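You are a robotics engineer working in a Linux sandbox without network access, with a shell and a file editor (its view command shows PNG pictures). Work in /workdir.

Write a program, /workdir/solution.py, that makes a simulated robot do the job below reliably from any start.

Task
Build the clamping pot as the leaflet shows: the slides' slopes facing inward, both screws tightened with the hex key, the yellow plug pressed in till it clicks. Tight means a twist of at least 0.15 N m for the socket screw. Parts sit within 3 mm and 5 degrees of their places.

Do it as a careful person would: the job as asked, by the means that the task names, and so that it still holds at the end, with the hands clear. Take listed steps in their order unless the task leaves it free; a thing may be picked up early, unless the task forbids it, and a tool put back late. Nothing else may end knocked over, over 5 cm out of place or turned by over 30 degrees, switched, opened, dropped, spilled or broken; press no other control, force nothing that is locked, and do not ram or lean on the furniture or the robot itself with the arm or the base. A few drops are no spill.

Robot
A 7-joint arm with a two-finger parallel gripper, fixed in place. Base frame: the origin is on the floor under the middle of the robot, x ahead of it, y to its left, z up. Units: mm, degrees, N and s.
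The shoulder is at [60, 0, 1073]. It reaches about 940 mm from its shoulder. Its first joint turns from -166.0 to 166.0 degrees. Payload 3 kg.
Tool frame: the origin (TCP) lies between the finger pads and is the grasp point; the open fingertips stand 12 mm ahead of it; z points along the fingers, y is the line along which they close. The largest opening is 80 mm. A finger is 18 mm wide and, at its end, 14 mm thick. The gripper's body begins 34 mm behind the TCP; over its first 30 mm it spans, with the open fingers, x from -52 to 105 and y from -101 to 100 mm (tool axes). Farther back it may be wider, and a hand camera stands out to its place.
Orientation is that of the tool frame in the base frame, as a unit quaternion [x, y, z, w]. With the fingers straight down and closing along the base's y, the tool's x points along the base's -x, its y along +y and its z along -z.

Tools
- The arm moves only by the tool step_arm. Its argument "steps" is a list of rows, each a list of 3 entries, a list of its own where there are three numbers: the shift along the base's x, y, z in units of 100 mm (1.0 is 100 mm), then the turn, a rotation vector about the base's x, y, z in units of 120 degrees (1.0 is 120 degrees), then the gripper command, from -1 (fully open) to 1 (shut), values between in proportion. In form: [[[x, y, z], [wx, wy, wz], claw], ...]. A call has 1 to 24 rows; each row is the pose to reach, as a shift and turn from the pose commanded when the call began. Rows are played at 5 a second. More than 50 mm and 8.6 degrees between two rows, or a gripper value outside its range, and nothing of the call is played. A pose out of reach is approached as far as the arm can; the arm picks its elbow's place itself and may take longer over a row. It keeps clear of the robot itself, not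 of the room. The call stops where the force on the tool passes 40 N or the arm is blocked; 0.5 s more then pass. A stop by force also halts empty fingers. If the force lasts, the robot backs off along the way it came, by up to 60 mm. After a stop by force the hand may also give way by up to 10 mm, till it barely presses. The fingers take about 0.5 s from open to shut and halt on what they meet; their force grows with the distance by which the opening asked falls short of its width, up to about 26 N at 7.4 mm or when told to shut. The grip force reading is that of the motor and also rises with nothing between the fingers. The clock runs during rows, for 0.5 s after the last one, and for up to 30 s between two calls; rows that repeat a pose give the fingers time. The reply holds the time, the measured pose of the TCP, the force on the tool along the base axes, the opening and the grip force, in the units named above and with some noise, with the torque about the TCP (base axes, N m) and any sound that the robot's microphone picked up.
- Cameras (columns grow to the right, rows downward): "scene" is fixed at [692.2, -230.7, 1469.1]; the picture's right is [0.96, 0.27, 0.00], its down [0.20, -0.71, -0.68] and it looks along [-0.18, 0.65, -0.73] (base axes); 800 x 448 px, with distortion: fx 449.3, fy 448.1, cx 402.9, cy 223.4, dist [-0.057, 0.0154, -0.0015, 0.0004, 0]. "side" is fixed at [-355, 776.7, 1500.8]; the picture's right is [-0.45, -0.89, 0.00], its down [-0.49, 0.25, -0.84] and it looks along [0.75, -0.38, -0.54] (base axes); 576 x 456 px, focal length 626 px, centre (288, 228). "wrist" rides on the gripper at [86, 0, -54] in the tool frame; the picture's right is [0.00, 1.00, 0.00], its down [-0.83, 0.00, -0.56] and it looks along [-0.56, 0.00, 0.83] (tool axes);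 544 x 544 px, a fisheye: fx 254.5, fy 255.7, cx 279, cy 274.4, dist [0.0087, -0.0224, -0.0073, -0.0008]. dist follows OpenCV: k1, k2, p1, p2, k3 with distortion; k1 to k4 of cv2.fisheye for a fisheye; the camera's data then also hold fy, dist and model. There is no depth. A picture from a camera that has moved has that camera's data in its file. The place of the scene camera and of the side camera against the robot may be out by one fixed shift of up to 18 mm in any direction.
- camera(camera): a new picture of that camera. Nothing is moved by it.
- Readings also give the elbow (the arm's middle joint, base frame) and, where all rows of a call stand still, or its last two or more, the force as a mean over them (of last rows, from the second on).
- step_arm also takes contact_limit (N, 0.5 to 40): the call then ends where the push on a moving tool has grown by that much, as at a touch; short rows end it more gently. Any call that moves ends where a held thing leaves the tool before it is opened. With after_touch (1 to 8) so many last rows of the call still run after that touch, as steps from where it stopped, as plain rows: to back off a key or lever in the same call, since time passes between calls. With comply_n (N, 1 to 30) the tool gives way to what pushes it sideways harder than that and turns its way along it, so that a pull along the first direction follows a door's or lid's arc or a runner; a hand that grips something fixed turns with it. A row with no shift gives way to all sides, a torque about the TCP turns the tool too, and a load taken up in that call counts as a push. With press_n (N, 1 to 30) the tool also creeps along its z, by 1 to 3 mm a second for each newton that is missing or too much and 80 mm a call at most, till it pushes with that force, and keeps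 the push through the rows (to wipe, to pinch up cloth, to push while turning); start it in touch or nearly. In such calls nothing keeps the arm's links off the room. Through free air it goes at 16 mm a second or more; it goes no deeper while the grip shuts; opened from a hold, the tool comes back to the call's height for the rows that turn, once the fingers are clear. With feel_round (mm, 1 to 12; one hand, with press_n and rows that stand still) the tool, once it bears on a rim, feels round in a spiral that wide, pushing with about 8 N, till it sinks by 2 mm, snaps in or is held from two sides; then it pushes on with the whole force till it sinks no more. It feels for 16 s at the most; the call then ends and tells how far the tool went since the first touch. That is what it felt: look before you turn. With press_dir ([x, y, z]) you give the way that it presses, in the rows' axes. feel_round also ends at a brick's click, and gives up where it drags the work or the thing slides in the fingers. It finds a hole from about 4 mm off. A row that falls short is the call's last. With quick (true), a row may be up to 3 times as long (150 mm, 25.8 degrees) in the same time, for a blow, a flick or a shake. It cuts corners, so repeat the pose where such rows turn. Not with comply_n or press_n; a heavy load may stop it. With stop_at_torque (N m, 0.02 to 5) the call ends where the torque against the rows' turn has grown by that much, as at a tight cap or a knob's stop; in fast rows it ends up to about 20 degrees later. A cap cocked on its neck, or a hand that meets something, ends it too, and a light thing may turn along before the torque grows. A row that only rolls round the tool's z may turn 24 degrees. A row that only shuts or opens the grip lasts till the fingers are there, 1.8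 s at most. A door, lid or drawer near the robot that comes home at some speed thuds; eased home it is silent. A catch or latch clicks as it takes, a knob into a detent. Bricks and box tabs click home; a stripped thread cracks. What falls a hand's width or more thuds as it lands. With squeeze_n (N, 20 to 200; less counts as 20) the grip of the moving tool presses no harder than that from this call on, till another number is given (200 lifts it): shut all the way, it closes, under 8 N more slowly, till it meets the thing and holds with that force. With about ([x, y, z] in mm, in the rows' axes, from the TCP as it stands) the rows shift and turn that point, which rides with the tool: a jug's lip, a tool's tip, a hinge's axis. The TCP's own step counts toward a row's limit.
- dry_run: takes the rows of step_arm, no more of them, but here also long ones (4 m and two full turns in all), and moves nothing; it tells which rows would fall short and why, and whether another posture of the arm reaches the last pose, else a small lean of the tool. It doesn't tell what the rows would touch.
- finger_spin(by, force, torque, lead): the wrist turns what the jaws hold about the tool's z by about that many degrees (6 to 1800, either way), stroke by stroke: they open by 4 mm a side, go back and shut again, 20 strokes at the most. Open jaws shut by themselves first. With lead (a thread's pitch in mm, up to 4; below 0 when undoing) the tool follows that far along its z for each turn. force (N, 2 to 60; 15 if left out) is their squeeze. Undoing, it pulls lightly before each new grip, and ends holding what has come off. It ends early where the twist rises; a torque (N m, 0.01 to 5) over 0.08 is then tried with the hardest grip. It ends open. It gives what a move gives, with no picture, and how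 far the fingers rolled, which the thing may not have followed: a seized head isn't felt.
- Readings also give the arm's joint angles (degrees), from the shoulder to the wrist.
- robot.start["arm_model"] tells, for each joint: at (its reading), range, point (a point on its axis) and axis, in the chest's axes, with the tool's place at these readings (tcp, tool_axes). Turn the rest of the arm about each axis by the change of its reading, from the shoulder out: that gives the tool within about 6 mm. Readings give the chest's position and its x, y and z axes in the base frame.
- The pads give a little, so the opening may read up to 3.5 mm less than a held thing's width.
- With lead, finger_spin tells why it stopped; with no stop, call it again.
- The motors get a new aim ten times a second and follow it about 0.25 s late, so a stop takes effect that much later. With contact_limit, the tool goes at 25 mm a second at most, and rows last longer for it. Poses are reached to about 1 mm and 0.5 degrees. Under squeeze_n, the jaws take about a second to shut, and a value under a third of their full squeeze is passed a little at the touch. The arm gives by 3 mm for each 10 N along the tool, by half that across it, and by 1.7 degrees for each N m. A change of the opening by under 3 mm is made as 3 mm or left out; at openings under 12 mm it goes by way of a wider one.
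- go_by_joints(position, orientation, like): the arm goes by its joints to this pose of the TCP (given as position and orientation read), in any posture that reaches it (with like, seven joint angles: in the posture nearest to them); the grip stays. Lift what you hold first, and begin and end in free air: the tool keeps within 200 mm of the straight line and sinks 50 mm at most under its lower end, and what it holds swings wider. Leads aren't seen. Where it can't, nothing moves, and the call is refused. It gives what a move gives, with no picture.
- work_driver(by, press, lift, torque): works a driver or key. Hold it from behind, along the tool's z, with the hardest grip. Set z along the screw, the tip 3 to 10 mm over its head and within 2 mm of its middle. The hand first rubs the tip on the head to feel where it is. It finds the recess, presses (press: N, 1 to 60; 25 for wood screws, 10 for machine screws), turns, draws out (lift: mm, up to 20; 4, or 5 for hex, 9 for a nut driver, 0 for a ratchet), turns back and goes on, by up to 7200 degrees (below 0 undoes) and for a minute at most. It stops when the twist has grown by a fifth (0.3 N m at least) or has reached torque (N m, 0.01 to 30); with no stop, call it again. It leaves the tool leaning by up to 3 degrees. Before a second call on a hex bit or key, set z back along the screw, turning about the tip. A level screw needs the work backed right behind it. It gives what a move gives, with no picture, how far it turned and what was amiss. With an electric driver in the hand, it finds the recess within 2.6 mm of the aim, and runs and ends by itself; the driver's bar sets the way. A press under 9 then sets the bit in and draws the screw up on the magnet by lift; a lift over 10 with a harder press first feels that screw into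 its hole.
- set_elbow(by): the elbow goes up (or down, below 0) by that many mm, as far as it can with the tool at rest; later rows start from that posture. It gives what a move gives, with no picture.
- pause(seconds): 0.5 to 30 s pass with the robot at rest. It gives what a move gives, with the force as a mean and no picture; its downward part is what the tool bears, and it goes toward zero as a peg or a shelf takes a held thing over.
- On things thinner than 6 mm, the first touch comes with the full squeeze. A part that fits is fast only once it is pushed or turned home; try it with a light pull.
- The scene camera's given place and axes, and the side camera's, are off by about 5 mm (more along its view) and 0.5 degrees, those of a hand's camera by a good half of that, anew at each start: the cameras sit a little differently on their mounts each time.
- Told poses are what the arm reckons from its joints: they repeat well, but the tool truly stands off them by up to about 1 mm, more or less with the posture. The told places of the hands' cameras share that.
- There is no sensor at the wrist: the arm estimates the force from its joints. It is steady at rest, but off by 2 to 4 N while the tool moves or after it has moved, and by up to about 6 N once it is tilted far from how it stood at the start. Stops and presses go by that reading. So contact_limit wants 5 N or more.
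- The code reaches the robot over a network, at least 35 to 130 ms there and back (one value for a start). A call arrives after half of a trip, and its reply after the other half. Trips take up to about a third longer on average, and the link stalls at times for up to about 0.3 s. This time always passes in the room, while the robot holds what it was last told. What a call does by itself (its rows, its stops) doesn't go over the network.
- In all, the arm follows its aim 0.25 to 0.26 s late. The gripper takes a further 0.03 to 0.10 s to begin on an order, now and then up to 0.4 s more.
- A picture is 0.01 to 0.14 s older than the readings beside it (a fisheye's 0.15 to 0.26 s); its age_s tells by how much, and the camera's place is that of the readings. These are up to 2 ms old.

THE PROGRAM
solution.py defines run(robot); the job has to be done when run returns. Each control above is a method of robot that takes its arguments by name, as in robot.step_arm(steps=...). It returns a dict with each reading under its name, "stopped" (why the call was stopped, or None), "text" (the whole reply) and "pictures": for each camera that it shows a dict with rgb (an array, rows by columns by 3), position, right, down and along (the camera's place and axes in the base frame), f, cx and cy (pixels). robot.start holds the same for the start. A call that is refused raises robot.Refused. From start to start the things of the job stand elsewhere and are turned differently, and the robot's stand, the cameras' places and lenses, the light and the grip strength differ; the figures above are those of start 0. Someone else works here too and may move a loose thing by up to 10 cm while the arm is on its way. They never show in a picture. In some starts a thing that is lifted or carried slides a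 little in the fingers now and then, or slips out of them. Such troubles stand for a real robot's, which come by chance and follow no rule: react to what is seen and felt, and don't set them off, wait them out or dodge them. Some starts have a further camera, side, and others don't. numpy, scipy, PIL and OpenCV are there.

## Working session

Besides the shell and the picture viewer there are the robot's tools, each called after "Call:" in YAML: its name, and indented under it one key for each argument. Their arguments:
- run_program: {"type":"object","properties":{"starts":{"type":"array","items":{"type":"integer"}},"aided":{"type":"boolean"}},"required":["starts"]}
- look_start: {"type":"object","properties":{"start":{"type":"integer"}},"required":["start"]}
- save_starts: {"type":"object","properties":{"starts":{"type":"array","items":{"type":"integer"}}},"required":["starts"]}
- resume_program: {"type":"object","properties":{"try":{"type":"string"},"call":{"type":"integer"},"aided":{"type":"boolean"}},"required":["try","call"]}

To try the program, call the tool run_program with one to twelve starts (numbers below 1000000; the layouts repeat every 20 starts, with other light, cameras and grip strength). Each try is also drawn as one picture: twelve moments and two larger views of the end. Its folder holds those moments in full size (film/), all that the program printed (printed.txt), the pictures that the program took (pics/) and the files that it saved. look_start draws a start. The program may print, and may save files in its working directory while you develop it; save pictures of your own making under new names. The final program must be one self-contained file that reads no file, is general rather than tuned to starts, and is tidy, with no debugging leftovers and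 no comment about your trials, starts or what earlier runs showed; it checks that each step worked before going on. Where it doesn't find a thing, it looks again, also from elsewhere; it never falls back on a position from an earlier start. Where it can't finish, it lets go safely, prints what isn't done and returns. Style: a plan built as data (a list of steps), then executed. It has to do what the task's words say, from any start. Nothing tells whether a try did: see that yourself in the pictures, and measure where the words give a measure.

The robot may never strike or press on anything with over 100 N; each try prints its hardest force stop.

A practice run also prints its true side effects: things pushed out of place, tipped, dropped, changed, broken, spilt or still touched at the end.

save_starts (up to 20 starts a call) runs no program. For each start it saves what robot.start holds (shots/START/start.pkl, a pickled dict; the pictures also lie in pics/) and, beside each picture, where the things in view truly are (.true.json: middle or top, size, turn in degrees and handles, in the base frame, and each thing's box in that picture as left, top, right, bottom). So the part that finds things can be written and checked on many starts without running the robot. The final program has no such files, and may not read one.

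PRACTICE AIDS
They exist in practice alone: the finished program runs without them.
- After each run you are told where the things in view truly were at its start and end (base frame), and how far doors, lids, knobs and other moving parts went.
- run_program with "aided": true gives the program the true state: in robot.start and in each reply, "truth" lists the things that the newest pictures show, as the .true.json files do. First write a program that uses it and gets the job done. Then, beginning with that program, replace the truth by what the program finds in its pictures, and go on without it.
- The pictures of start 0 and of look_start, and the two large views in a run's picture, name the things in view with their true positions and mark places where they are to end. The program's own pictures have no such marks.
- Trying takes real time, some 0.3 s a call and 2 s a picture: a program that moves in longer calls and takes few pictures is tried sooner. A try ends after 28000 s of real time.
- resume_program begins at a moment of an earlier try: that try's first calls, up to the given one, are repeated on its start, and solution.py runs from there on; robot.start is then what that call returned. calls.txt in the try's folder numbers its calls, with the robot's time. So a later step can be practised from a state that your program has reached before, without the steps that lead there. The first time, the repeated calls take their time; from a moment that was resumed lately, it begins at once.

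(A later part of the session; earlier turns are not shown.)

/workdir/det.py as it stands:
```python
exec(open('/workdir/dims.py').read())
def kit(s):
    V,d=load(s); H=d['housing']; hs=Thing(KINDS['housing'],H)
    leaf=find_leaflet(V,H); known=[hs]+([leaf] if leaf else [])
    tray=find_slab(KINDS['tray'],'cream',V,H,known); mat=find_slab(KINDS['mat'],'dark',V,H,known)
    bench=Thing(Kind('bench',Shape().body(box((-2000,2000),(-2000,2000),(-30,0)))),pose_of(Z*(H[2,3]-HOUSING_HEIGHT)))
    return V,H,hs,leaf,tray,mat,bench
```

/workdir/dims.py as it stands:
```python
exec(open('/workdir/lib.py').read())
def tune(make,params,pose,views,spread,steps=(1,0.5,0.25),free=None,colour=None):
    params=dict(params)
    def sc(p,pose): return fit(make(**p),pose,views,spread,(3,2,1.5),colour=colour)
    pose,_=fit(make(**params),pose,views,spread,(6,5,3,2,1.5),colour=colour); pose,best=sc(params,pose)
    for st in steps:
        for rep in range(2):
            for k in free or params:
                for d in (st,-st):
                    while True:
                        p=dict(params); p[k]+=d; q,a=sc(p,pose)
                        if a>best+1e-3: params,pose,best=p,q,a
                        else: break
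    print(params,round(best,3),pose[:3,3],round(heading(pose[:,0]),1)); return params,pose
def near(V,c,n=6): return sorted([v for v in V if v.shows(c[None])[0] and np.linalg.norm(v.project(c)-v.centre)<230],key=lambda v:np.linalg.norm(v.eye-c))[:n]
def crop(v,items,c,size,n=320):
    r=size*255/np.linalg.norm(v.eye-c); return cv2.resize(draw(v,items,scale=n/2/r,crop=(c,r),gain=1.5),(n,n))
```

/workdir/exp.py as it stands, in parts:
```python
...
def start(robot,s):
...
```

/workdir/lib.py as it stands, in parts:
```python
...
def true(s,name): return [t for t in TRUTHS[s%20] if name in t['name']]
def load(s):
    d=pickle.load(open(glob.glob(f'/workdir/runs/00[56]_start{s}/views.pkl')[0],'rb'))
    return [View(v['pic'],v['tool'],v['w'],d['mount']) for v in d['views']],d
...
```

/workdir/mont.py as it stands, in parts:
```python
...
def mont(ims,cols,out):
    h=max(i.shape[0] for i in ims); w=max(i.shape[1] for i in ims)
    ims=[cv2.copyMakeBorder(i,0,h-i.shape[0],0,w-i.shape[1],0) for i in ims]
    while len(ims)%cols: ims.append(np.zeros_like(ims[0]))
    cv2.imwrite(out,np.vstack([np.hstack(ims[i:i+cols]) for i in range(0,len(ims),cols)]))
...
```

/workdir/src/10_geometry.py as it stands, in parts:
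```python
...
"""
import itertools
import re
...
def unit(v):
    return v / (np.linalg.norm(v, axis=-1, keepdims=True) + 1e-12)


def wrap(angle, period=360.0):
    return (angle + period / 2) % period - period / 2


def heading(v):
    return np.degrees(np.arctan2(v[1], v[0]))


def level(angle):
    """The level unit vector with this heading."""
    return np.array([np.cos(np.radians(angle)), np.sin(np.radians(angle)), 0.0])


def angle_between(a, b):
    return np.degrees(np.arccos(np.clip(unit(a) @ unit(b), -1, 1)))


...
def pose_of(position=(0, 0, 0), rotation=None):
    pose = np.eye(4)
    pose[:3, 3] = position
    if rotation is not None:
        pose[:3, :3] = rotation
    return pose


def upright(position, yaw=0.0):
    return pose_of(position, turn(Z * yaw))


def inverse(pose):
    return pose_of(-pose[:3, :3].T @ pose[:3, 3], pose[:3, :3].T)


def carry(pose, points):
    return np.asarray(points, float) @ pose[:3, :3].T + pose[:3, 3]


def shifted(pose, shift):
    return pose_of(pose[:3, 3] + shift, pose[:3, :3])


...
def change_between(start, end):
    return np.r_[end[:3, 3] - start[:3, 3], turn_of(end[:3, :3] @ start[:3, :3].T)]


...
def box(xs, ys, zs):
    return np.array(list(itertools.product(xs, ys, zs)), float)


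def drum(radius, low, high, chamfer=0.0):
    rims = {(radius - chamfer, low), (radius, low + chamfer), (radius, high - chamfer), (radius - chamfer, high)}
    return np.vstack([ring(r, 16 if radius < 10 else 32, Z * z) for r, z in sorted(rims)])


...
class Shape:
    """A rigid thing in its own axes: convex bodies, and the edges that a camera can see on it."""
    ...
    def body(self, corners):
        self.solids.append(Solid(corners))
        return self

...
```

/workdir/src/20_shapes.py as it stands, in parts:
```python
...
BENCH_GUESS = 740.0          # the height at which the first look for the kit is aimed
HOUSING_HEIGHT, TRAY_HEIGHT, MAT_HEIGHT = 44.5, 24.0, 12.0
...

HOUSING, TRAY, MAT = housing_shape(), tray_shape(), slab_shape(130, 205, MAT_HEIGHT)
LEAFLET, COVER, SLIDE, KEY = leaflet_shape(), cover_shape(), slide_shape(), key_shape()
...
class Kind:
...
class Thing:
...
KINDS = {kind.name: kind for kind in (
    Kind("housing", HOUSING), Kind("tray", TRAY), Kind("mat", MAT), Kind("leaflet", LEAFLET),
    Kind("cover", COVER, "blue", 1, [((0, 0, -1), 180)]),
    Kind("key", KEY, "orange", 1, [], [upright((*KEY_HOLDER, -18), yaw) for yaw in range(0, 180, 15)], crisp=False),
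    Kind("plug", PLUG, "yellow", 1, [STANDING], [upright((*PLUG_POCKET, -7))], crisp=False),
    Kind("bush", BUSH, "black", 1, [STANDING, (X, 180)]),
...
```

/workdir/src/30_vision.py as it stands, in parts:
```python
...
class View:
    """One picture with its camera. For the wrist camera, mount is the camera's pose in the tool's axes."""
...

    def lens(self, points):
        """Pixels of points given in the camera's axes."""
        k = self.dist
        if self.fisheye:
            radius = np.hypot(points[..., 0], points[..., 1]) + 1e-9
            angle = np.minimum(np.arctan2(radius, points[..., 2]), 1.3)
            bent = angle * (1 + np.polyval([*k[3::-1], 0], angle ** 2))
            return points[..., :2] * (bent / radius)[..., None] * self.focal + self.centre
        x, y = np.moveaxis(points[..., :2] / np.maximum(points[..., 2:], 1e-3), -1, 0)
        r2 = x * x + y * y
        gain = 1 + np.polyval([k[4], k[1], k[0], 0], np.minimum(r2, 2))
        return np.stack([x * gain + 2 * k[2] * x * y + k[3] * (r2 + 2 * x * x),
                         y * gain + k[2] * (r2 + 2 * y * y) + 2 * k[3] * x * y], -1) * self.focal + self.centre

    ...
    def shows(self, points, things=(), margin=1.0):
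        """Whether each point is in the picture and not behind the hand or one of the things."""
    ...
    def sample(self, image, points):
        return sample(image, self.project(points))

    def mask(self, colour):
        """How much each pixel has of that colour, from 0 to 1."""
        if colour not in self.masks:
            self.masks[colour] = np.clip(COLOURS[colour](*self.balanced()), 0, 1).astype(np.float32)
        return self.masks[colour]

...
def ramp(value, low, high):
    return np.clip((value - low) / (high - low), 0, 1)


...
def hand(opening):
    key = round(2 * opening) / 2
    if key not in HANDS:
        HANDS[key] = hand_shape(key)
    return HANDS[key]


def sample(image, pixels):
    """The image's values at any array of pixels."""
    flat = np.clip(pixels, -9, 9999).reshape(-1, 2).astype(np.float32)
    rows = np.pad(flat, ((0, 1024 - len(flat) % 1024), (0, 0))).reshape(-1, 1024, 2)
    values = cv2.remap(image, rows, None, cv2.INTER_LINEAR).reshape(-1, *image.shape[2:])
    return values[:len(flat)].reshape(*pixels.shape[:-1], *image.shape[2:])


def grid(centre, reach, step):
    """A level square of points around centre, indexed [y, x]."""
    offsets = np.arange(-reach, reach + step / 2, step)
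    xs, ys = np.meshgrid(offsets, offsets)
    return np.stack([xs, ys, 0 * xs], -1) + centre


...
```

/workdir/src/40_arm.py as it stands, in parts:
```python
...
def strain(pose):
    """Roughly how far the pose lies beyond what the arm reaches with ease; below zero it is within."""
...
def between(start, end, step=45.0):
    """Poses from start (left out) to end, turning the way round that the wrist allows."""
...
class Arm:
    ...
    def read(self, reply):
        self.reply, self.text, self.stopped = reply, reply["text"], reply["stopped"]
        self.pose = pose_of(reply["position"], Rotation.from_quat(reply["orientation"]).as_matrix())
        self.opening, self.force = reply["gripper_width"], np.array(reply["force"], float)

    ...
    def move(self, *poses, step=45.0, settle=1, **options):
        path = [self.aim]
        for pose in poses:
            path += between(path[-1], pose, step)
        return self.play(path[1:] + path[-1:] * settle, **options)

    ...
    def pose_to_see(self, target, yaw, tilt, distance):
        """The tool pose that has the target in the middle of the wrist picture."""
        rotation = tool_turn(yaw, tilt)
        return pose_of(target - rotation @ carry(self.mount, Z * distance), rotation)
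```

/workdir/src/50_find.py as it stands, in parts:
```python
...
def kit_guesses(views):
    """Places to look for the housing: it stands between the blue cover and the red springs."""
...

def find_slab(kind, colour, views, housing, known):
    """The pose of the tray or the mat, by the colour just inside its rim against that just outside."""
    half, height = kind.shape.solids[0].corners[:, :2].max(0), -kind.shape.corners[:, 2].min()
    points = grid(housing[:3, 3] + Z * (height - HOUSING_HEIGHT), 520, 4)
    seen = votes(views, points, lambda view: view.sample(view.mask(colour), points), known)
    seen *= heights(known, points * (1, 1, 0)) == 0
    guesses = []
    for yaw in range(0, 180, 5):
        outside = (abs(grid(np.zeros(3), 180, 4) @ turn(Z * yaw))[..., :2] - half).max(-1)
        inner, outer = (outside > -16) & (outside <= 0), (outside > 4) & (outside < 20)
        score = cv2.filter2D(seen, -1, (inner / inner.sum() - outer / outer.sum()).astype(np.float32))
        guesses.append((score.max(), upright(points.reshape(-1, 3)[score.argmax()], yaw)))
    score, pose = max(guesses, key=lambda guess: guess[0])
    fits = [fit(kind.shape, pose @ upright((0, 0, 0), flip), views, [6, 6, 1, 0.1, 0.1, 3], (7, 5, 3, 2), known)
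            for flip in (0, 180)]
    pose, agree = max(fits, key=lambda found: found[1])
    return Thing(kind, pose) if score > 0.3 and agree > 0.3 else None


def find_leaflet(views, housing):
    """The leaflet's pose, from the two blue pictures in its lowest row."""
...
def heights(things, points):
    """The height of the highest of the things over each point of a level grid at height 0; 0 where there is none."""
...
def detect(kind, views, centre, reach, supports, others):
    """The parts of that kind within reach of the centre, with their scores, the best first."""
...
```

View /workdir/start0/pics/000_scene.png

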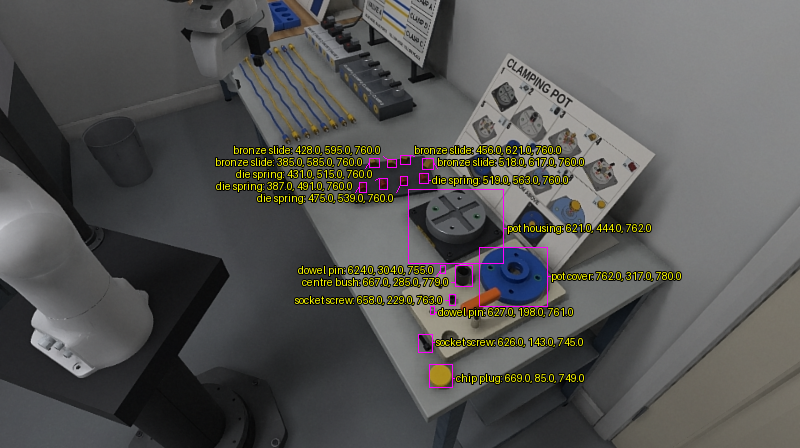

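```bash
cd /workdir && cat exp.py mont.py && python3 -c "
import json
T=json.load(open('truths.json'))
for t in T['3']: print(t)
"; ls runs | head -50; cat runs/005_start3/solution.py 2>/dev/null | head -80; ls runs/005_start3 runs/006_start3 2>/dev/null
```

```text
exec(open('/workdir/lib.py').read())
import os
class X_:
    pass
def start(robot,s):
    global a,H,S,R_,LOG
    a=Arm(robot); S=s; R_=robot; LOG=[]
    f=f'/workdir/state{s}.pkl'
    if robot.start['t']>5:
        a.mount,H=pickle.load(open(f,'rb')); return
    g=kit_guesses([View(p) for p in robot.start['pictures'].values()])[0]; g[2]=784
    b=heading(g-SHOULDER)
    a.move(a.pose_to_see(g,b,5,290),settle=2); h=find_housing(snap('over'),g,330); V=[]
    for dy,tilt,dist in [(0,0,165),(-85,5,165),(-85,30,165),(0,-20,200),(85,30,165)]:
        a.move(a.pose_to_see(h[:3,3],b+dy,tilt,dist),settle=2); V.append(snap('cal'))
    a.mount,H,q=calibrate(V,[find_housing(v,h[:3,3],80,heading(h[:,0])) for v in V],a.mount); print('cal',H[:3,3],heading(H[:,0]),q)
    pickle.dump((a.mount,H),open(f,'wb')); up()
def snap(tag):
    r=R_.camera(camera='wrist'); p=r['pictures']['wrist']
    LOG.append(dict(pic=dict(p),tool=a.pose,w=a.opening,tag=tag,truth=r.get('truth'))); pickle.dump(dict(views=LOG,mount=a.mount,housing=globals().get('H')),open('views.pkl','wb'))
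    return View(p,a.pose,a.opening,a.mount)
def say(tag,full=False):
    e=change_between(a.aim,a.pose)
    print(tag,'inH',carry(inverse(H),a.pose[:3,3]),'F',a.force,'w',a.opening,a.reply['gripper_force'],'stop:',(a.stopped or '')[:110],'|',' / '.join(l for l in a.text.split('\n') if not re.match(r'(t:|position|orientation|force|moment|gripper_|joint ang|elbow|chest|joints allow|stopped)',l))[:400])
def up(z=900):
    if a.aim[2,3]<z: a.move(shifted(a.aim,Z*(z-a.aim[2,3])),settle=0)
def goto(p,z=880,**k):
    up(z); a.move(shifted(p,Z*max(0,z-p[2,3])),p,**k)
def pick(shape,pose,yaw,height,width,spread=(3,3,1,.1,.1,.1),off=(0,0,0),**k):
    V=[]
    for dy in (60,0):
        goto(pose_of(pose[:3,3]+Z*(height+35),tool_turn(yaw+dy)),z=830 if V else 880,settle=2); V.append(snap('pre'))
    p,q=fit(shape,pose,V,spread); print('fit',change_between(pose,p),round(q,2))
    if spread[5]>1: yaw+=change_between(pose,p)[5]
    a.grip(width); a.move(pose_of(p[:3,3]+Z*height+off,tool_turn(yaw)),settle=1); a.grip(0,**k); say('grip'); held=inverse(a.aim)@p
    a.move(shifted(a.aim,Z*45),settle=2); v=snap('held'); p2,q=fit(shape,a.pose@held,[v],[1.5,1,1,3,3,3],axes=a.pose[:3,:3]); print('in hand',change_between(held,inverse(a.pose)@p2),round(q,2))
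    return held
def over(target,held,lift):
    t=target@inverse(held); goto(shifted(t,Z*lift),settle=2); v=snap('above'); h,q=fit(HOUSING,H,[v],[1,1,1,.1,.1,.5],(2,1.5)); print('housing',change_between(H,h),round(q,2)); return t
def best_yaw(at,yaws): 
    b=heading(at-SHOULDER); return min(yaws,key=lambda y:abs(wrap(y-b-10)))
def feel(tag,r=3,n=10):
    a.play([a.aim]*4,press_n=n,feel_round=r); say(tag+' feel')
import sys,cv2,numpy as np
def mont(ims,cols,out):
    h=max(i.shape[0] for i in ims); w=max(i.shape[1] for i in ims)
    ims=[cv2.copyMakeBorder(i,0,h-i.shape[0],0,w-i.shape[1],0) for i in ims]
    while len(ims)%cols: ims.append(np.zeros_like(ims[0]))
    cv2.imwrite(out,np.vstack([np.hstack(ims[i:i+cols]) for i in range(0,len(ims),cols)]))
if __name__=='__main__':
    ims=[]
    for f in sys.argv[3:]:
        im=cv2.imread(f); cv2.putText(im,f.split('/')[-1][:-4],(4,16),0,.5,(0,255,0),1); ims.append(im)
    mont(ims,int(sys.argv[2]),sys.argv[1])
{'name': 'pot housing', 'centre': [528.0, 511.0, 762.0], 'size': [170.0, 150.0, 45.0], 'yaw': -45.0, 'tilt': 0, 'foot_top_z': [740.0, 784.0], 'box': [324, 218, 416, 289]}
{'name': 'bronze slide', 'centre': [319.0, 694.0, 748.0], 'size': [22.0, 16.0, 16.0], 'yaw': 129.0, 'tilt': 180, 'foot_top_z': [740.0, 756.0], 'box': [304, 339, 317, 355]}
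{'name': 'die spring', 'centre': [356.0, 558.0, 760.0], 'size': [16.0, 16.0, 21.0], 'yaw': 45.0, 'tilt': 90, 'foot_top_z': [752.0, 768.0], 'box': [367, 305, 378, 316]}
{'name': 'bronze slide', 'centre': [343.0, 615.0, 760.0], 'size': [22.0, 16.0, 16.0], 'yaw': -171.0, 'tilt': 0, 'foot_top_z': [752.0, 768.0], 'box': [341, 318, 353, 331]}
{'name': 'die spring', 'centre': [392.0, 594.0, 760.0], 'size': [16.0, 16.0, 21.0], 'yaw': 45.0, 'tilt': 90, 'foot_top_z': [752.0, 768.0], 'box': [345, 296, 357, 307]}
{'name': 'bronze slide', 'centre': [384.0, 648.0, 760.0], 'size': [22.0, 16.0, 16.0], 'yaw': 141.0, 'tilt': 0, 'foot_top_z': [752.0, 768.0], 'box': [320, 307, 332, 319]}
{'name': 'die spring', 'centre': [427.0, 629.0, 760.0], 'size': [16.0, 16.0, 21.0], 'yaw': 45.0, 'tilt': 90, 'foot_top_z': [752.0, 768.0], 'box': [324, 288, 336, 299]}
{'name': 'bronze slide', 'centre': [388.0, 762.0, 746.0], 'size': [22.0, 16.0, 16.0], 'yaw': 84.0, 'tilt': 135, 'foot_top_z': [733.0, 760.0], 'box': [263, 322, 277, 334]}
{'name': 'die spring', 'centre': [462.0, 665.0, 760.0], 'size': [16.0, 16.0, 21.0], 'yaw': 45.0, 'tilt': 90, 'foot_top_z': [752.0, 768.0], 'box': [304, 280, 315, 291]}
{'name': 'centre bush', 'centre': [596.0, 356.0, 779.0], 'size': [29.0, 29.0, 30.0], 'yaw': -45.0, 'tilt': 0, 'foot_top_z': [764.0, 794.0], 'box': [419, 199, 432, 217]}
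{'name': 'pot cover', 'centre': [692.0, 387.0, 780.0], 'size': [130.0, 130.0, 32.0], 'yaw': -45.0, 'tilt': 0, 'foot_top_z': [764.0, 796.0], 'box': [373, 169, 426, 208]}
{'name': 'dowel pin', 'centre': [540.0, 227.0, 755.0], 'size': [8.0, 8.0, 30.0], 'yaw': 171.0, 'tilt': 0, 'foot_top_z': [740.0, 770.0], 'box': [482, 212, 487, 224]}
{'name': 'dowel pin', 'centre': [581.0, 403.0, 755.0], 'size': [8.0, 8.0, 30.0], 'yaw': -8.0, 'tilt': 0, 'foot_top_z': [740.0, 770.0], 'box': [407, 218, 410, 229]}
{'name': 'socket screw', 'centre': [591.0, 137.0, 745.0], 'size': [13.0, 13.0, 33.0], 'yaw': -161.0, 'tilt': 82, 'foot_top_z': [737.0, 754.0], 'box': [502, 194, 514, 205]}
{'name': 'socket screw', 'centre': [718.0, 282.0, 745.0], 'size': [13.0, 13.0, 33.0], 'yaw': -20.0, 'tilt': 82, 'foot_top_z': [735.0, 755.0]}
{'name': 'chip plug', 'centre': [600.0, 225.0, 766.0], 'size': [38.0, 38.0, 19.0], 'yaw': -45.0, 'tilt': 0, 'foot_top_z': [757.0, 776.0], 'box': [468, 191, 484, 205]}
002_start3
003_start3
004_start6
005_start0
005_start1
005_start2
005_start3
005_start4
005_start5
005_start6
005_start7
005_start8
005_start9
006_start10
006_start11
006_start12
006_start13
006_start14
006_start15
006_start16
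006_start17
006_start18
006_start19
007_start14
008_start14
009_start14
010_start14
011_start14
012_start14
013_start14
014_start14
exec(open('/workdir/lib.py').read())
def run(robot):
    a=Arm(robot); out=[]
    def snap(tag):
        r=robot.camera(camera='wrist'); p=r['pictures']['wrist']
        out.append(dict(pic=dict(p),tool=a.pose,w=a.opening,tag=tag,truth=r['truth'])); return View(p,a.pose,a.opening,a.mount)
    g=kit_guesses([View(p) for p in robot.start['pictures'].values()])[0]
    b=heading(g-SHOULDER)
    a.move(a.pose_to_see(g,b,5,290),settle=2); v=snap('over')
    h=find_housing(v,g); m0=a.mount
    V=[]
    for dy,tilt,dist in [(0,0,165),(-85,5,165),(-85,30,165),(0,-20,200),(85,5,165),(85,30,165),(170,10,165)]:
        a.move(a.pose_to_see(h[:3,3],b+dy,tilt,dist),settle=2); V.append(snap('cal'))
    a.mount,h2,q=calibrate(V,h,a.mount); print('cal',change_between(m0,a.mount),change_between(h,h2),h2[:3,3],heading(h2[:,0]),q, robot.start['truth'][0]['centre'],robot.start['truth'][0]['yaw']); h=h2
    T=robot.start['truth']; cov=[t for t in T if 'cover' in t['name']][0]
    tray=upright(cov['centre'],cov['yaw'])@pose_of((0,-68,0)); mat=np.mean([t['centre'] for t in T if 'slide' in t['name']],0)
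    a.move(shifted(a.aim,Z*60))
    eyes=[('mat',mat+level(b)*u+level(b+90)*w) for u,w in [(0,-60),(-20,60),(-120,0)]]+[('tray',carry(tray,(x,y,0))) for x,y in [(-130,60),(-130,-130),(110,-170),(120,10)]]
    for tag,e in eyes:
        e=np.r_[e[:2],985]
        for tilt in (25,12,0,-12,-25):
            R=tool_turn(heading(e-SHOULDER),tilt); p=pose_of(e-R@a.mount[:3,3],R)
            if strain(p)<0: break
        print(tag,tilt,a.move(p,settle=2),change_between(p,a.pose)); snap(tag)
    pickle.dump(dict(views=out,mount=a.mount,housing=h),open('views.pkl','wb'))
runs/005_start3:
calls.txt
film
film.png
pics
printed.txt
solution.py
views.pkl
```

```bash
cd /workdir && cat > evaldet.py <<'E'
exec(open('/workdir/det.py').read())
names=sys.argv[2].split(',') if len(sys.argv)>2 else ['cover','key','plug','bush','slide','spring','screw','pin']
S=[int(x) for x in sys.argv[1].split(',')] if sys.argv[1]!='all' else [s for s in range(20) if s!=14]
K=pickle.load(open('kits.pkl','rb'))
for s in S:
    V,d=load(s); H=d['housing']; hs=Thing(KINDS['housing'],H)
    leaf,tray,mat=[Thing(KINDS[n],p) for n,p in zip(('leaflet','tray','mat'),K[s])]
    bench=Thing(Kind('bench',Shape().body(box((-2000,2000),(-2000,2000),(-30,0)))),pose_of(Z*(H[2,3]-HOUSING_HEIGHT)))
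    sup=[bench,hs,leaf,tray,mat]; others=[]
    for n in names:
        k=KINDS[n]; t0=time.time()
        c=mat.pose[:3,3] if n in('slide','spring') else tray.pose[:3,3]
        f=detect(k,V,c,230,sup,others); T=true(s,n if n!='key' else 'hex')
        out=[]
        for sc,th in f[:k.count+2]:
            e=[np.array(t['centre'])-th.middle for t in T]
            if e:
                i=np.argmin([np.linalg.norm(x) for x in e]); dd=np.linalg.norm(e[i][:2])
                tilt=angle_between(th.pose[:3,2],Z)
                out.append(f"{sc:.2f}:{dd:.1f}"+(f"(t{tilt:.0f}/{T[i]['tilt']})" if dd<8 and abs(tilt-T[i]['tilt'])>8 else '')+(f"(y{wrap(heading(th.pose[:,0])-T[i]['yaw']):.0f})" if n=='slide' and dd<8 and T[i]['tilt']==0 and abs(wrap(heading(th.pose[:,0])-T[i]['yaw']))>3 else ''))
            else: out.append(f"{sc:.2f}")
        print(s,n,f'{time.time()-t0:.1f}s',' '.join(out))
        others+=[th for _,th in f[:k.count] if n in('cover','key','bush')]
E
python3 evaldet.py 0,3
```

```text
0 cover 0.3s 
0 key 0.0s 0.63
0 plug 0.3s 0.63:0.5 0.62:0.4
0 bush 0.6s 0.59:0.5
0 slide 2.7s 0.72:0.3 0.67:0.4 0.64:0.3 0.49:230.5 0.44:225.7 0.42:2.1(t135/0)
0 spring 0.5s 0.73:0.4 0.73:0.2 0.73:0.5 0.71:0.7 0.71:0.2 0.71:0.2
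0 screw 0.7s 0.52:0.5 0.25:263.1 0.25:10.5 0.23:0.7(t180/0)
0 pin 0.9s 0.77:1.0 0.70:81.8 0.62:50.7 0.47:274.0
3 cover 0.3s 0.29:2.4
3 key 0.1s 0.65
3 plug 0.3s 0.73:1.6 0.71:1.5 0.57:1.6
3 bush 0.5s 0.20:231.1
3 slide 2.1s 0.70:0.8 0.65:1.0 0.60:0.7 0.54:0.2 0.47:202.7 0.27:187.5
3 spring 0.6s 0.69:0.7 0.63:0.1 0.62:1.2 0.61:0.9 0.60:0.2 0.54:1.0
3 screw 0.5s 0.65:1.6 0.28:6.0
3 pin 1.0s 0.71:103.2 0.52:101.8 0.44:129.4 0.43:64.7
```

```bash
cd /workdir && cat > vw.py <<'E'
exec(open('/workdir/det.py').read())
s=int(sys.argv[1]); V,d=load(s)
ids=[int(x) for x in sys.argv[2].split(',')]
mont([np.clip(V[i].image[...,::-1]*1.3,0,255).astype(np.uint8) for i in ids],3,'/tmp/a.png')
E
python3 vw.py 3 0,8,9,11,12,13
```

```text
(no output)
```

View /tmp/a.png

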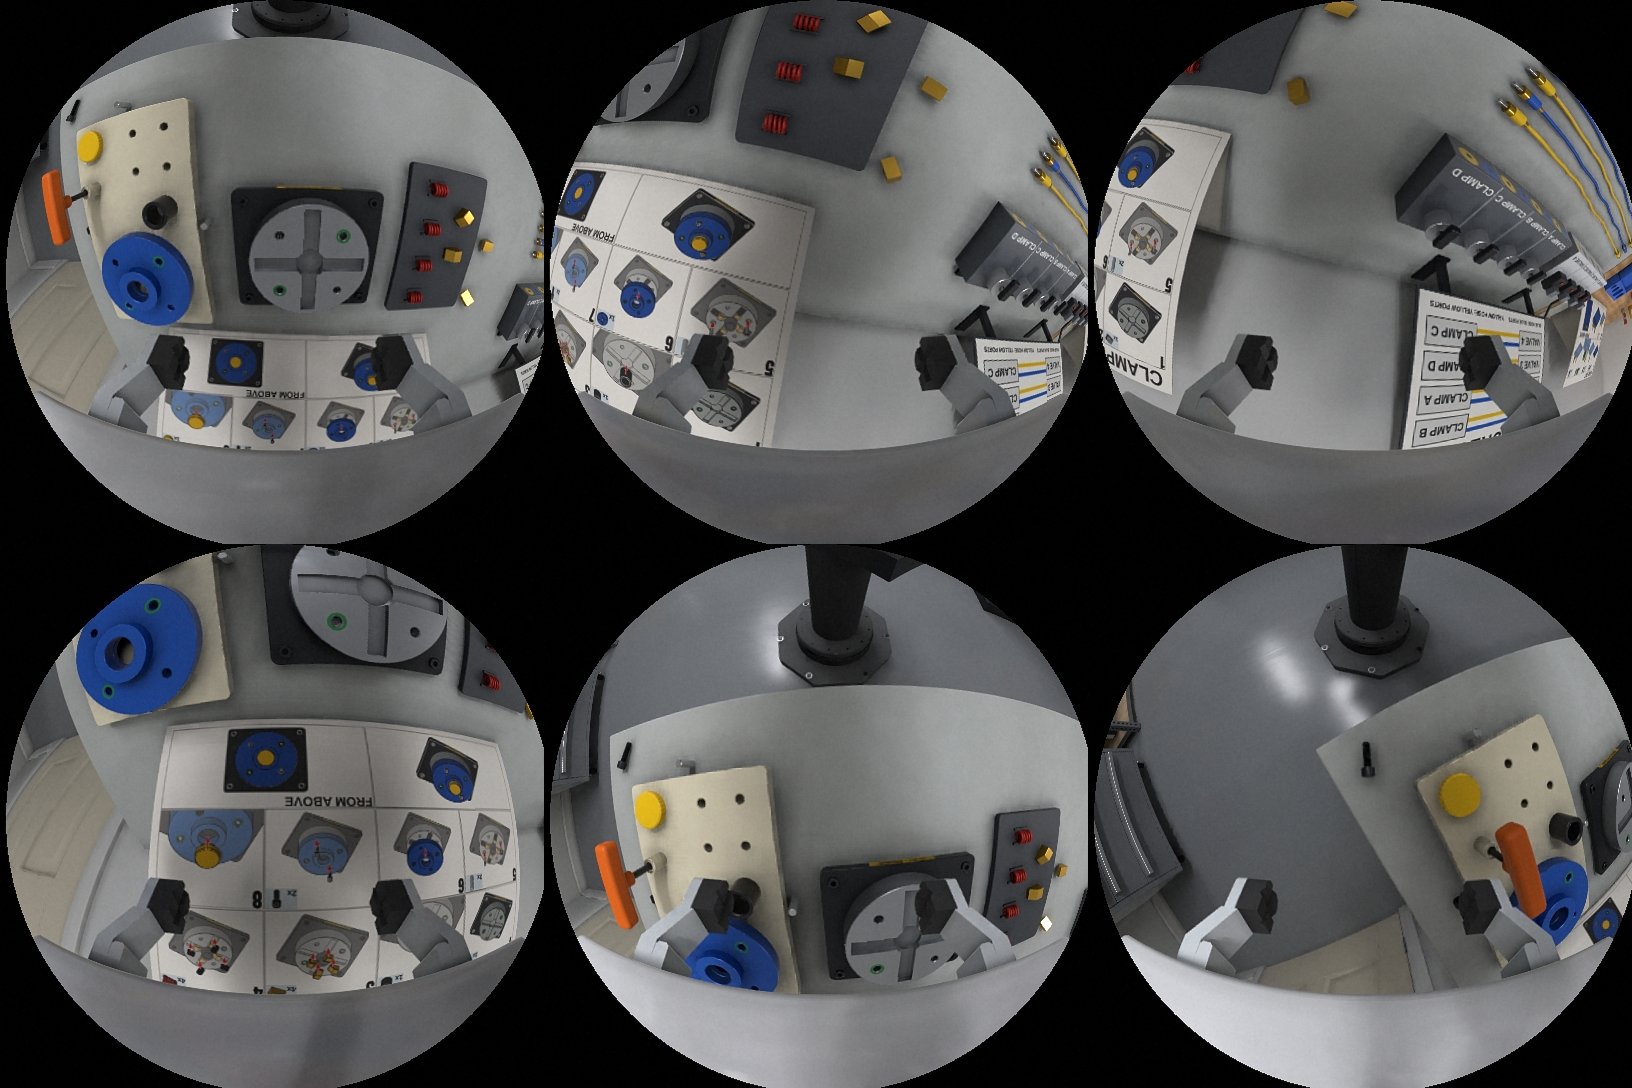

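```bash
cd /workdir
cat > /tmp/k6.py <<'E'
exec(open('/workdir/det.py').read())
K=pickle.load(open('kits.pkl','rb'))
for s in range(20):
    if s==14: continue
    V,d=load(s); H=d['housing']; hs=Thing(KINDS['housing'],H); V=[V[i] for i in (0,1,2,3,4,6)]
    t0=time.time()
    leaf=find_leaflet(V,H); known=[hs]+([leaf] if leaf else [])
    tray=find_slab(KINDS['tray'],'cream',V,H,known); mat=find_slab(KINDS['mat'],'dark',V,H,known)
    L=K[s][0]; F=pose_of(H[:3,3],L[:3,:3]); B=inverse(F)
    def e(t,p): return 'None' if t is None else '%.1f/%.1f'%(np.linalg.norm(change_between(t.pose,p)[:3]),abs(wrap(change_between(t.pose,p)[5],360 if t.kind.name!='mat' else 180)))
    P=np.array([carry(B,t['centre']) for t in TRUTHS[s]])
    print(s,e(leaf,L),e(tray,K[s][1]),e(mat,K[s][2]),'%.1fs'%(time.time()-t0),'tray',carry(B,K[s][1][:3,3])[:2].round(),round(heading((B@K[s][1])[:,0])),'mat',carry(B,K[s][2][:3,3])[:2].round(),round(wrap(heading((B@K[s][2])[:,0]),180)),'parts',P.min(0)[:2].round(),P.max(0)[:2].round(),'robot',carry(B,SHOULDER)[:2].round())
E
python3 /tmp/k6.py
```

```text
0 4.4/0.4 0.2/0.1 4.5/0.2 0.6s tray [191. -54.] 1 mat [-203.  -57.] -15 parts [-265. -213.] [292.  45.] robot [ -65. -712.]
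1 15.7/5.2 9.5/0.5 4.2/1.0 0.6s tray [191. -46.] -3 mat [-202.    6.] 0 parts [-287. -237.] [283.  81.] robot [-110. -635.]
2 1.2/0.5 8.4/0.1 4.7/0.8 0.6s tray [187. -18.] -3 mat [-200.   34.] 3 parts [-261. -133.] [230. 154.] robot [-120. -607.]
3 1.1/0.6 0.4/0.0 3.3/0.3 0.6s tray [203. -39.] 0 mat [-183.  -12.] 0 parts [-277. -218.] [310.  78.] robot [  33. -692.]
4 11.2/0.7 8.0/0.2 0.6/0.3 0.7s tray [199.   6.] -7 mat [-183.   81.] -7 parts [-255. -133.] [234. 153.] robot [ -64. -669.]
5 6.2/0.2 0.1/0.1 0.2/0.1 0.6s tray [226. -60.] -1 mat [-164.  -35.] -1 parts [-232. -207.] [324.  65.] robot [  97. -661.]
6 9.8/5.6 10.2/0.6 2.3/1.0 0.6s tray [223. -15.] 0 mat [-184.   28.] 8 parts [-239. -126.] [322. 119.] robot [ -51. -566.]
7 2.2/0.7 13.0/179.7 3.2/0.1 0.6s tray [197. -22.] -1 mat [-201.    7.] -2 parts [-296. -174.] [292.  81.] robot [  57. -671.]
8 14.0/5.2 8.1/0.2 6.1/0.2 0.7s tray [202. -13.] -1 mat [-195.    4.] 3 parts [-277. -164.] [291.  81.] robot [  17. -712.]
9 6.3/2.6 None 4.0/0.6 0.7s tray [200.  -3.] -3 mat [-197.   38.] -2 parts [-263. -117.] [296. 152.] robot [   0. -546.]
10 3.0/0.4 7.5/3.5 5.3/0.1 0.6s tray [211. -37.] 9 mat [-182.    6.] -3 parts [-266. -184.] [329.  80.] robot [-101. -672.]
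11 3.2/1.7 None 4.8/0.0 0.6s tray [203. -23.] -7 mat [-177.   16.] -4 parts [-263. -171.] [239.  89.] robot [   8. -570.]
12 6.9/2.6 9.4/180.0 5.2/0.0 0.7s tray [217. -23.] -5 mat [-182.   34.] -2 parts [-247. -155.] [295. 161.] robot [-103. -602.]
13 6.0/0.1 10.1/0.8 3.2/0.1 0.7s tray [210.   9.] 0 mat [-189.   27.] 1 parts [-227. -103.] [303. 151.] robot [  88. -544.]
15 14.2/3.7 9.6/0.6 4.7/1.2 0.6s tray [209. -14.] -3 mat [-195.   47.] 6 parts [-242. -163.] [309. 125.] robot [  52. -661.]
16 6.1/1.8 10.1/0.7 3.9/0.8 0.6s tray [208. -53.] -3 mat [-191.   12.] -3 parts [-249. -207.] [297. 101.] robot [ -94. -693.]
17 2.0/0.9 14.5/179.9 3.2/0.1 0.6s tray [209.  -5.] -1 mat [-183.   22.] -1 parts [-273. -158.] [300.  96.] robot [ -76. -653.]
18 10.1/4.2 0.4/180.0 6.2/0.1 0.6s tray [214. -36.] 2 mat [-213.  -17.] 13 parts [-247. -199.] [314.  65.] robot [  17. -696.]
19 9.4/2.1 8.5/0.0 0.2/0.0 0.7s tray [213.  -5.] -5 mat [-174.   43.] -4 parts [-258. -121.] [314. 158.] robot [ -59. -588.]
```

```bash
cd /workdir && python3 - <<'E'
import re
p='src/10_geometry.py'; s=open(p).read()
s+='''

class Room:
    """Things that the hand has to keep clear of."""

    def __init__(self, things):
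        self.bodies = [(carry(thing.pose, solid.corners), solid.planes[:, :3] @ thing.pose[:3, :3].T, thing.pose[:3, :3].T)
                       for thing in things for solid in thing.shape.solids]
        self.low, self.high = (np.array([end(body[0], 0) for body in self.bodies]) for end in (np.min, np.max))

    def clearance(self, shape, pose, sweep, enough):
        """The least gap, up to enough, between the things and a shape that is shifted from its pose by sweep."""
        for solid in shape.solids:
            corners = carry(pose, solid.corners)
            corners = np.vstack([corners, corners + sweep])
            apart = np.maximum(self.low - corners.max(0), corners.min(0) - self.high).max(1)
            for index in np.flatnonzero(apart < enough):
                others, normals, axes = self.bodies[index]
                edges = np.vstack([axes, pose[:3, :3].T, sweep])
                across = unit(np.cross(edges[:, None], edges[3:]).reshape(-1, 3))
                ways = np.vstack([normals, solid.planes[:, :3] @ pose[:3, :3].T, across]).T
                ours, theirs = corners @ ways, others @ ways
                enough = min(enough, np.maximum(ours.min(0) - theirs.max(0), theirs.min(0) - ours.max(0)).max())
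                if enough <= 0:
                    return 0.0
        return enough
'''
open(p,'w').write(s)

p='src/20_shapes.py'; s=open(p).read()
s=s.replace('''HOUSING, TRAY, MAT = housing''','''def bulk_shape():
    """The hand's body, its box, its camera and the flange, in the tool's axes."""
    camera = [(x, y, z) for x, z in ((97, -46), (111, -66), (89, -82), (74, -61)) for y in (-16, 16)]
    shape = Shape().body(box((-21, 21), (-102, 102), (-100, -34))).body(box((-52, -21), (-22, 22), (-100, -49)))
    return shape.body(np.vstack([camera, box((21,), (-16, 16), (-110, -62))])).body(drum(56, -265, -100))


def wrist_shape():
    """What stands out behind the flange, with x toward the shoulder."""
    return Shape().body([(*(r * level(a))[:2], z) for r, z in ((110, -155), (150, -210), (110, -265)) for a in range(-90, 91, 30)])


BULK, WRIST = bulk_shape(), wrist_shape()
HOUSING, TRAY, MAT = housing''')
s=s.replace('''    Kind("housing", HOUSING), Kind("tray", TRAY), Kind("mat", MAT), Kind("leaflet", LEAFLET),
''','''    Kind("bench", Shape().body(box((-2000, 2000), (-2000, 2000), (-30, 0)))),
    Kind("other job", Shape().body(box((0, 600), (-400, 400), (0, 90)))),
    Kind("housing", HOUSING), Kind("tray", TRAY, "cream"), Kind("mat", MAT, "dark"), Kind("leaflet", LEAFLET),
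''')
open(p,'w').write(s)

p='src/30_vision.py'; s=open(p).read()
s=s.replace('''    def lens(self, points):''','''    def from_pose(self, tool):
        """The view that the same camera would have with the tool at that pose."""
        view = copy.copy(self)
        view.tool, view.pose = tool, tool @ inverse(self.tool) @ self.pose
        return view

    def lens(self, points):''')
open(p,'w').write(s)
p='src/10_geometry.py'; s=open(p).read()
s=s.replace('import itertools','import copy\nimport itertools')
open(p,'w').write(s)
p='src/50_find.py'; s=open(p).read()
s=s.replace('def find_slab(kind, colour, views','def find_slab(kind, views').replace('view.sample(view.mask(colour), points), known)','view.sample(view.mask(kind.colour), points), known)')
open(p,'w').write(s)
E
cat > src/60_reach.py <<'E'


# ---------------------------------------------------------------- planning moves and views

BULK_MARGIN = 4.0       # the hand's body is less well known than the fingers


def hand_clearance(room, pose, sweep, opening, enough):
    """The least gap, up to enough, that the hand leaves on its way from the pose by sweep."""
    enough = room.clearance(hand(opening), pose, sweep, enough)
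    toward = pose[:3, :3].T @ (SHOULDER - pose[:3, 3])
    for shape, at in ((BULK, pose), (WRIST, pose @ upright((0, 0, 0), heading(toward)))):
        if enough > 0:
            enough = room.clearance(shape, at, sweep, enough + BULK_MARGIN) - BULK_MARGIN
    return enough


def route(room, start, goal, opening, load, lowest):
    """Poses that lead up, across and down to the goal, as low as is safe. The load is a thing in the tool's axes."""
    def clear(pose, after):
        sweep = after[:3, 3] - pose[:3, 3]
        return hand_clearance(room, pose, sweep, opening, 14) >= 14 and (
            load is None or room.clearance(load.shape, pose @ load.pose, sweep, 14) >= 14)

    for height in max(lowest, min(start[2, 3], goal[2, 3])) + np.arange(0, 200, 15):
        corners = [shifted(pose, Z * max(0, height - pose[2, 3])) for pose in (start, goal)]
        path = corners[:1] + between(*corners)
        if all(map(clear, path, path[1:] + path[-1:])):
            break
    return [*corners, goal]


def view_poses(arm, room, targets, distance, tilts):
    """Free and reachable tool poses that have one of the targets in the middle of the picture."""
    poses = [arm.pose_to_see(target, heading(target - SHOULDER) + yaw, tilt, distance)
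             for target in targets for yaw in range(-90, 181, 45) for tilt in tilts]
    return [pose for pose in poses if strain(pose) < -8 and hand_clearance(room, pose, 150 * Z, 80, 15) >= 15]


def choose_views(earlier, candidates, spots, things, times, near, least):
    """Of the candidate views, the few with which each spot is seen that many times, from near and from different sides."""
    def sight(view):
        rays = view.eye - spots
        return view.shows(spots, things, -1) * ramp(np.linalg.norm(rays, axis=1), 1.15 * near, near), unit(rays)

    def take(index):
        seen[:] += worth[index]
        worth[:] = np.minimum(worth, np.where(worth[index] > 0, np.linalg.norm(rays - rays[index], axis=2) / 0.6, 1))

    worth, rays = map(np.array, zip(*map(sight, earlier + candidates)))
    seen, chosen = np.zeros(len(spots)), []
    for first in range(len(earlier)):
        take(first)
    while True:
        gains = (np.exp(-seen) * np.minimum(worth, np.maximum(times - seen, 0))).sum(1)
        if gains.max() < least:
            return chosen
        take(gains.argmax())
        chosen.append((earlier + candidates)[gains.argmax()])
E
cat > src/70_job.py <<'E'


# ---------------------------------------------------------------- the robot at the bench

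class Trouble(Exception):
    """Something that the robot could not put right."""


class Bench:
    """What the robot knows of the bench, and how it gets to know it."""

    def __init__(self, robot):
        self.arm = Arm(robot)
        self.fixtures, self.loose, self.fitted, self.views = {}, [], [], []
        self.load = None        # the thing in the fingers, in the tool's axes

    @property
    def housing(self):
        return self.fixtures["housing"].pose

    def things(self, but=None):
        return [thing for thing in (*self.fixtures.values(), *self.fitted, *self.loose) if thing is not but]

    def travel(self, goal, **options):
        lowest = self.housing[2, 3] + 45
        room = Room(self.things())
        return self.arm.move(*route(room, self.arm.aim, goal, self.arm.opening, self.load, lowest), settle=2, **options)

    def look_from(self, poses):
        views = []
        while poses:
            poses = sorted(poses, key=lambda pose: len(between(self.arm.aim, pose)))
            self.travel(poses.pop(0))
            views.append(self.arm.look())
        return views

    def find_housing(self):
        """Looks where the first pictures suggest, and then all round the robot."""
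        arm = self.arm
        places = kit_guesses([View(picture) for picture in arm.robot.start["pictures"].values()])[:4]
        looks = [(place, 300) for place in places] + [(level(angle) * 620, 400) for angle in range(120, -121, -30)]
        for place, distance in looks:
            place = np.r_[place[:2], BENCH_GUESS + HOUSING_HEIGHT]
            pose = arm.pose_to_see(place, heading(place - SHOULDER), 5, distance)
            if strain(pose) < 0:
                arm.move(shifted(pose, Z * max(0, arm.aim[2, 3] - pose[2, 3])), pose, settle=2)
                housing = find_housing(arm.look(), place, 330)
                if housing is not None and self.calibrate(housing):
                    return
        raise Trouble("the housing was not found")

    def calibrate(self, housing):
        """Looks at the housing from all sides, which tells its place and the camera's."""
        arm, centre, views = self.arm, housing[:3, 3], []
        for yaw, tilt, distance in ((0, 0, 165), (-85, 5, 165), (-85, 30, 165), (0, -20, 200), (85, 5, 165), (85, 30, 165)):
            pose = arm.pose_to_see(centre, heading(centre - SHOULDER) + yaw, tilt, distance)
            if strain(pose) < 0:
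                arm.move(pose, settle=2)
                views.append(arm.look())
        sightings = [(view, find_housing(view, centre, 80, heading(housing[:, 0]))) for view in views]
        sightings = [pair for pair in sightings if pair[1] is not None]
        if len(sightings) < 3:
            return False
        arm.mount, housing, _ = calibrate(*zip(*sightings), arm.mount)
        for view in views:
            view.pose = view.tool @ arm.mount
        self.views = views
        self.fixtures = {"bench": Thing(KINDS["bench"], shifted(housing, -Z * HOUSING_HEIGHT)),
                         "housing": Thing(KINDS["housing"], housing)}
        return True

    def find_fixtures(self):
        fixtures = self.fixtures
        known = [fixtures["housing"]]
        leaflet = find_leaflet(self.views, self.housing) or fixtures.get("leaflet")
        known += [leaflet] if leaflet else []
        for thing in (leaflet, *(find_slab(KINDS[name], self.views, self.housing, known) for name in ("tray", "mat"))):
            if thing:
                fixtures[thing.kind.name] = thing

    def scan(self, margin, times):
        """Takes pictures till the bench is well seen out to that far from the kit."""
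        things = self.things()
        floor = self.housing[2, 3] - HOUSING_HEIGHT
        points = grid(self.housing[:3, 3] * (1, 1, 0), 600, 20)
        kit = [thing for name, thing in self.fixtures.items() if name in ("housing", "tray", "mat")]
        away = 20 * ndimage.distance_transform_edt(heights(kit, points) == 0)
        points[..., 2] = heights(things, points)
        wanted = (away <= margin + 70 * (3 - len(kit))) & (points[..., 2] < floor + 65) \
            & (np.linalg.norm(points[..., :2] - SHOULDER[:2], axis=2) < 900)
        targets = points[::4, ::4][wanted[::4, ::4]] * (1, 1, 0) + Z * floor
        poses = view_poses(self.arm, Room(things), targets, 250, (0,)) + view_poses(self.arm, Room(things), targets, 250, (22,))
        candidates = [self.views[0].from_pose(pose) for pose in poses]
        chosen = choose_views(self.views, candidates, points[wanted] + 6 * Z, things, times, 280, 2.0)
        self.views += self.look_from([view.tool for view in chosen])
E
cat > solution.py <<'E'
exec(open('/workdir/lib.py').read())
def run(robot):
    b=Bench(robot); LOG=[]
    def look():
        r=robot.camera(camera='wrist'); p=r['pictures']['wrist']; a=b.arm
        LOG.append(dict(pic=dict(p),tool=a.pose,w=a.opening,tag='',truth=r.get('truth'))); return View(p,a.pose,a.opening,a.mount)
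    b.arm.look=look
    t=time.process_time()
    b.find_housing(); b.find_fixtures(); print(len(LOG),list(b.fixtures),time.process_time()-t)
    b.scan(40,1); b.find_fixtures(); print(len(LOG),list(b.fixtures),time.process_time()-t)
    b.scan(120,2); b.find_fixtures(); print(len(LOG),list(b.fixtures),time.process_time()-t, b.arm.reply['joint angles'] if 'joint angles' in b.arm.reply else list(b.arm.reply))
    pickle.dump(dict(views=LOG,mount=b.arm.mount,housing=b.housing,fixtures={k:t.pose for k,t in b.fixtures.items()}),open('views.pkl','wb'))
E
cat > /tmp/t.py <<'E'
exec(open('/workdir/det.py').read())
for s in (3,9,16):
    V,d=load(s); H=d['housing']
    b=Bench.__new__(Bench); b.arm=Arm.__new__(Arm); b.arm.mount=d['mount']; b.loose=[]; b.fitted=[]; b.views=V[1:7]; b.load=None
    b.fixtures={"bench": Thing(KINDS["bench"], shifted(H, -Z * HOUSING_HEIGHT)),"housing": Thing(KINDS["housing"], H)}
    b.find_fixtures(); print(list(b.fixtures))
    def lf(poses):
        print(len(poses),[tuple(carry(inverse(H),p[:3,3]).round().astype(int).tolist()) for p in poses]); return [V[1].from_pose(p) for p in poses]
    b.look_from=lf
    t=time.time(); b.scan(40,1); b.scan(120,2); print(time.time()-t)
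E
python3 /tmp/t.py
```

```text
['bench', 'housing', 'leaflet', 'tray', 'mat']
4 [(228, -12, 109), (-117, -8, 107), (171, -194, 108), (184, -55, 109)]
5 [(-228, -18, 107), (254, -110, 109), (-230, -87, 106), (182, 59, 109), (251, -224, 108)]
1.274919033050537
['bench', 'housing', 'leaflet', 'tray', 'mat']
3 [(224, 19, 110), (-237, 31, 119), (172, 78, 110)]
8 [(-278, -5, 110), (263, -73, 110), (275, 204, 110), (-317, 5, 110), (-122, -124, 110), (147, 133, 120), (245, -99, 110), (-209, 139, 110)]
1.5200352668762207
['bench', 'housing', 'leaflet', 'tray', 'mat']
4 [(-133, -196, 105), (-28, 175, 106), (-30, -122, 106), (-218, -134, 105)]
6 [(99, 263, 107), (-154, -220, 105), (9, -226, 115), (25, 292, 107), (-192, 81, 105), (-89, -320, 105)]
1.2460410594940186
```

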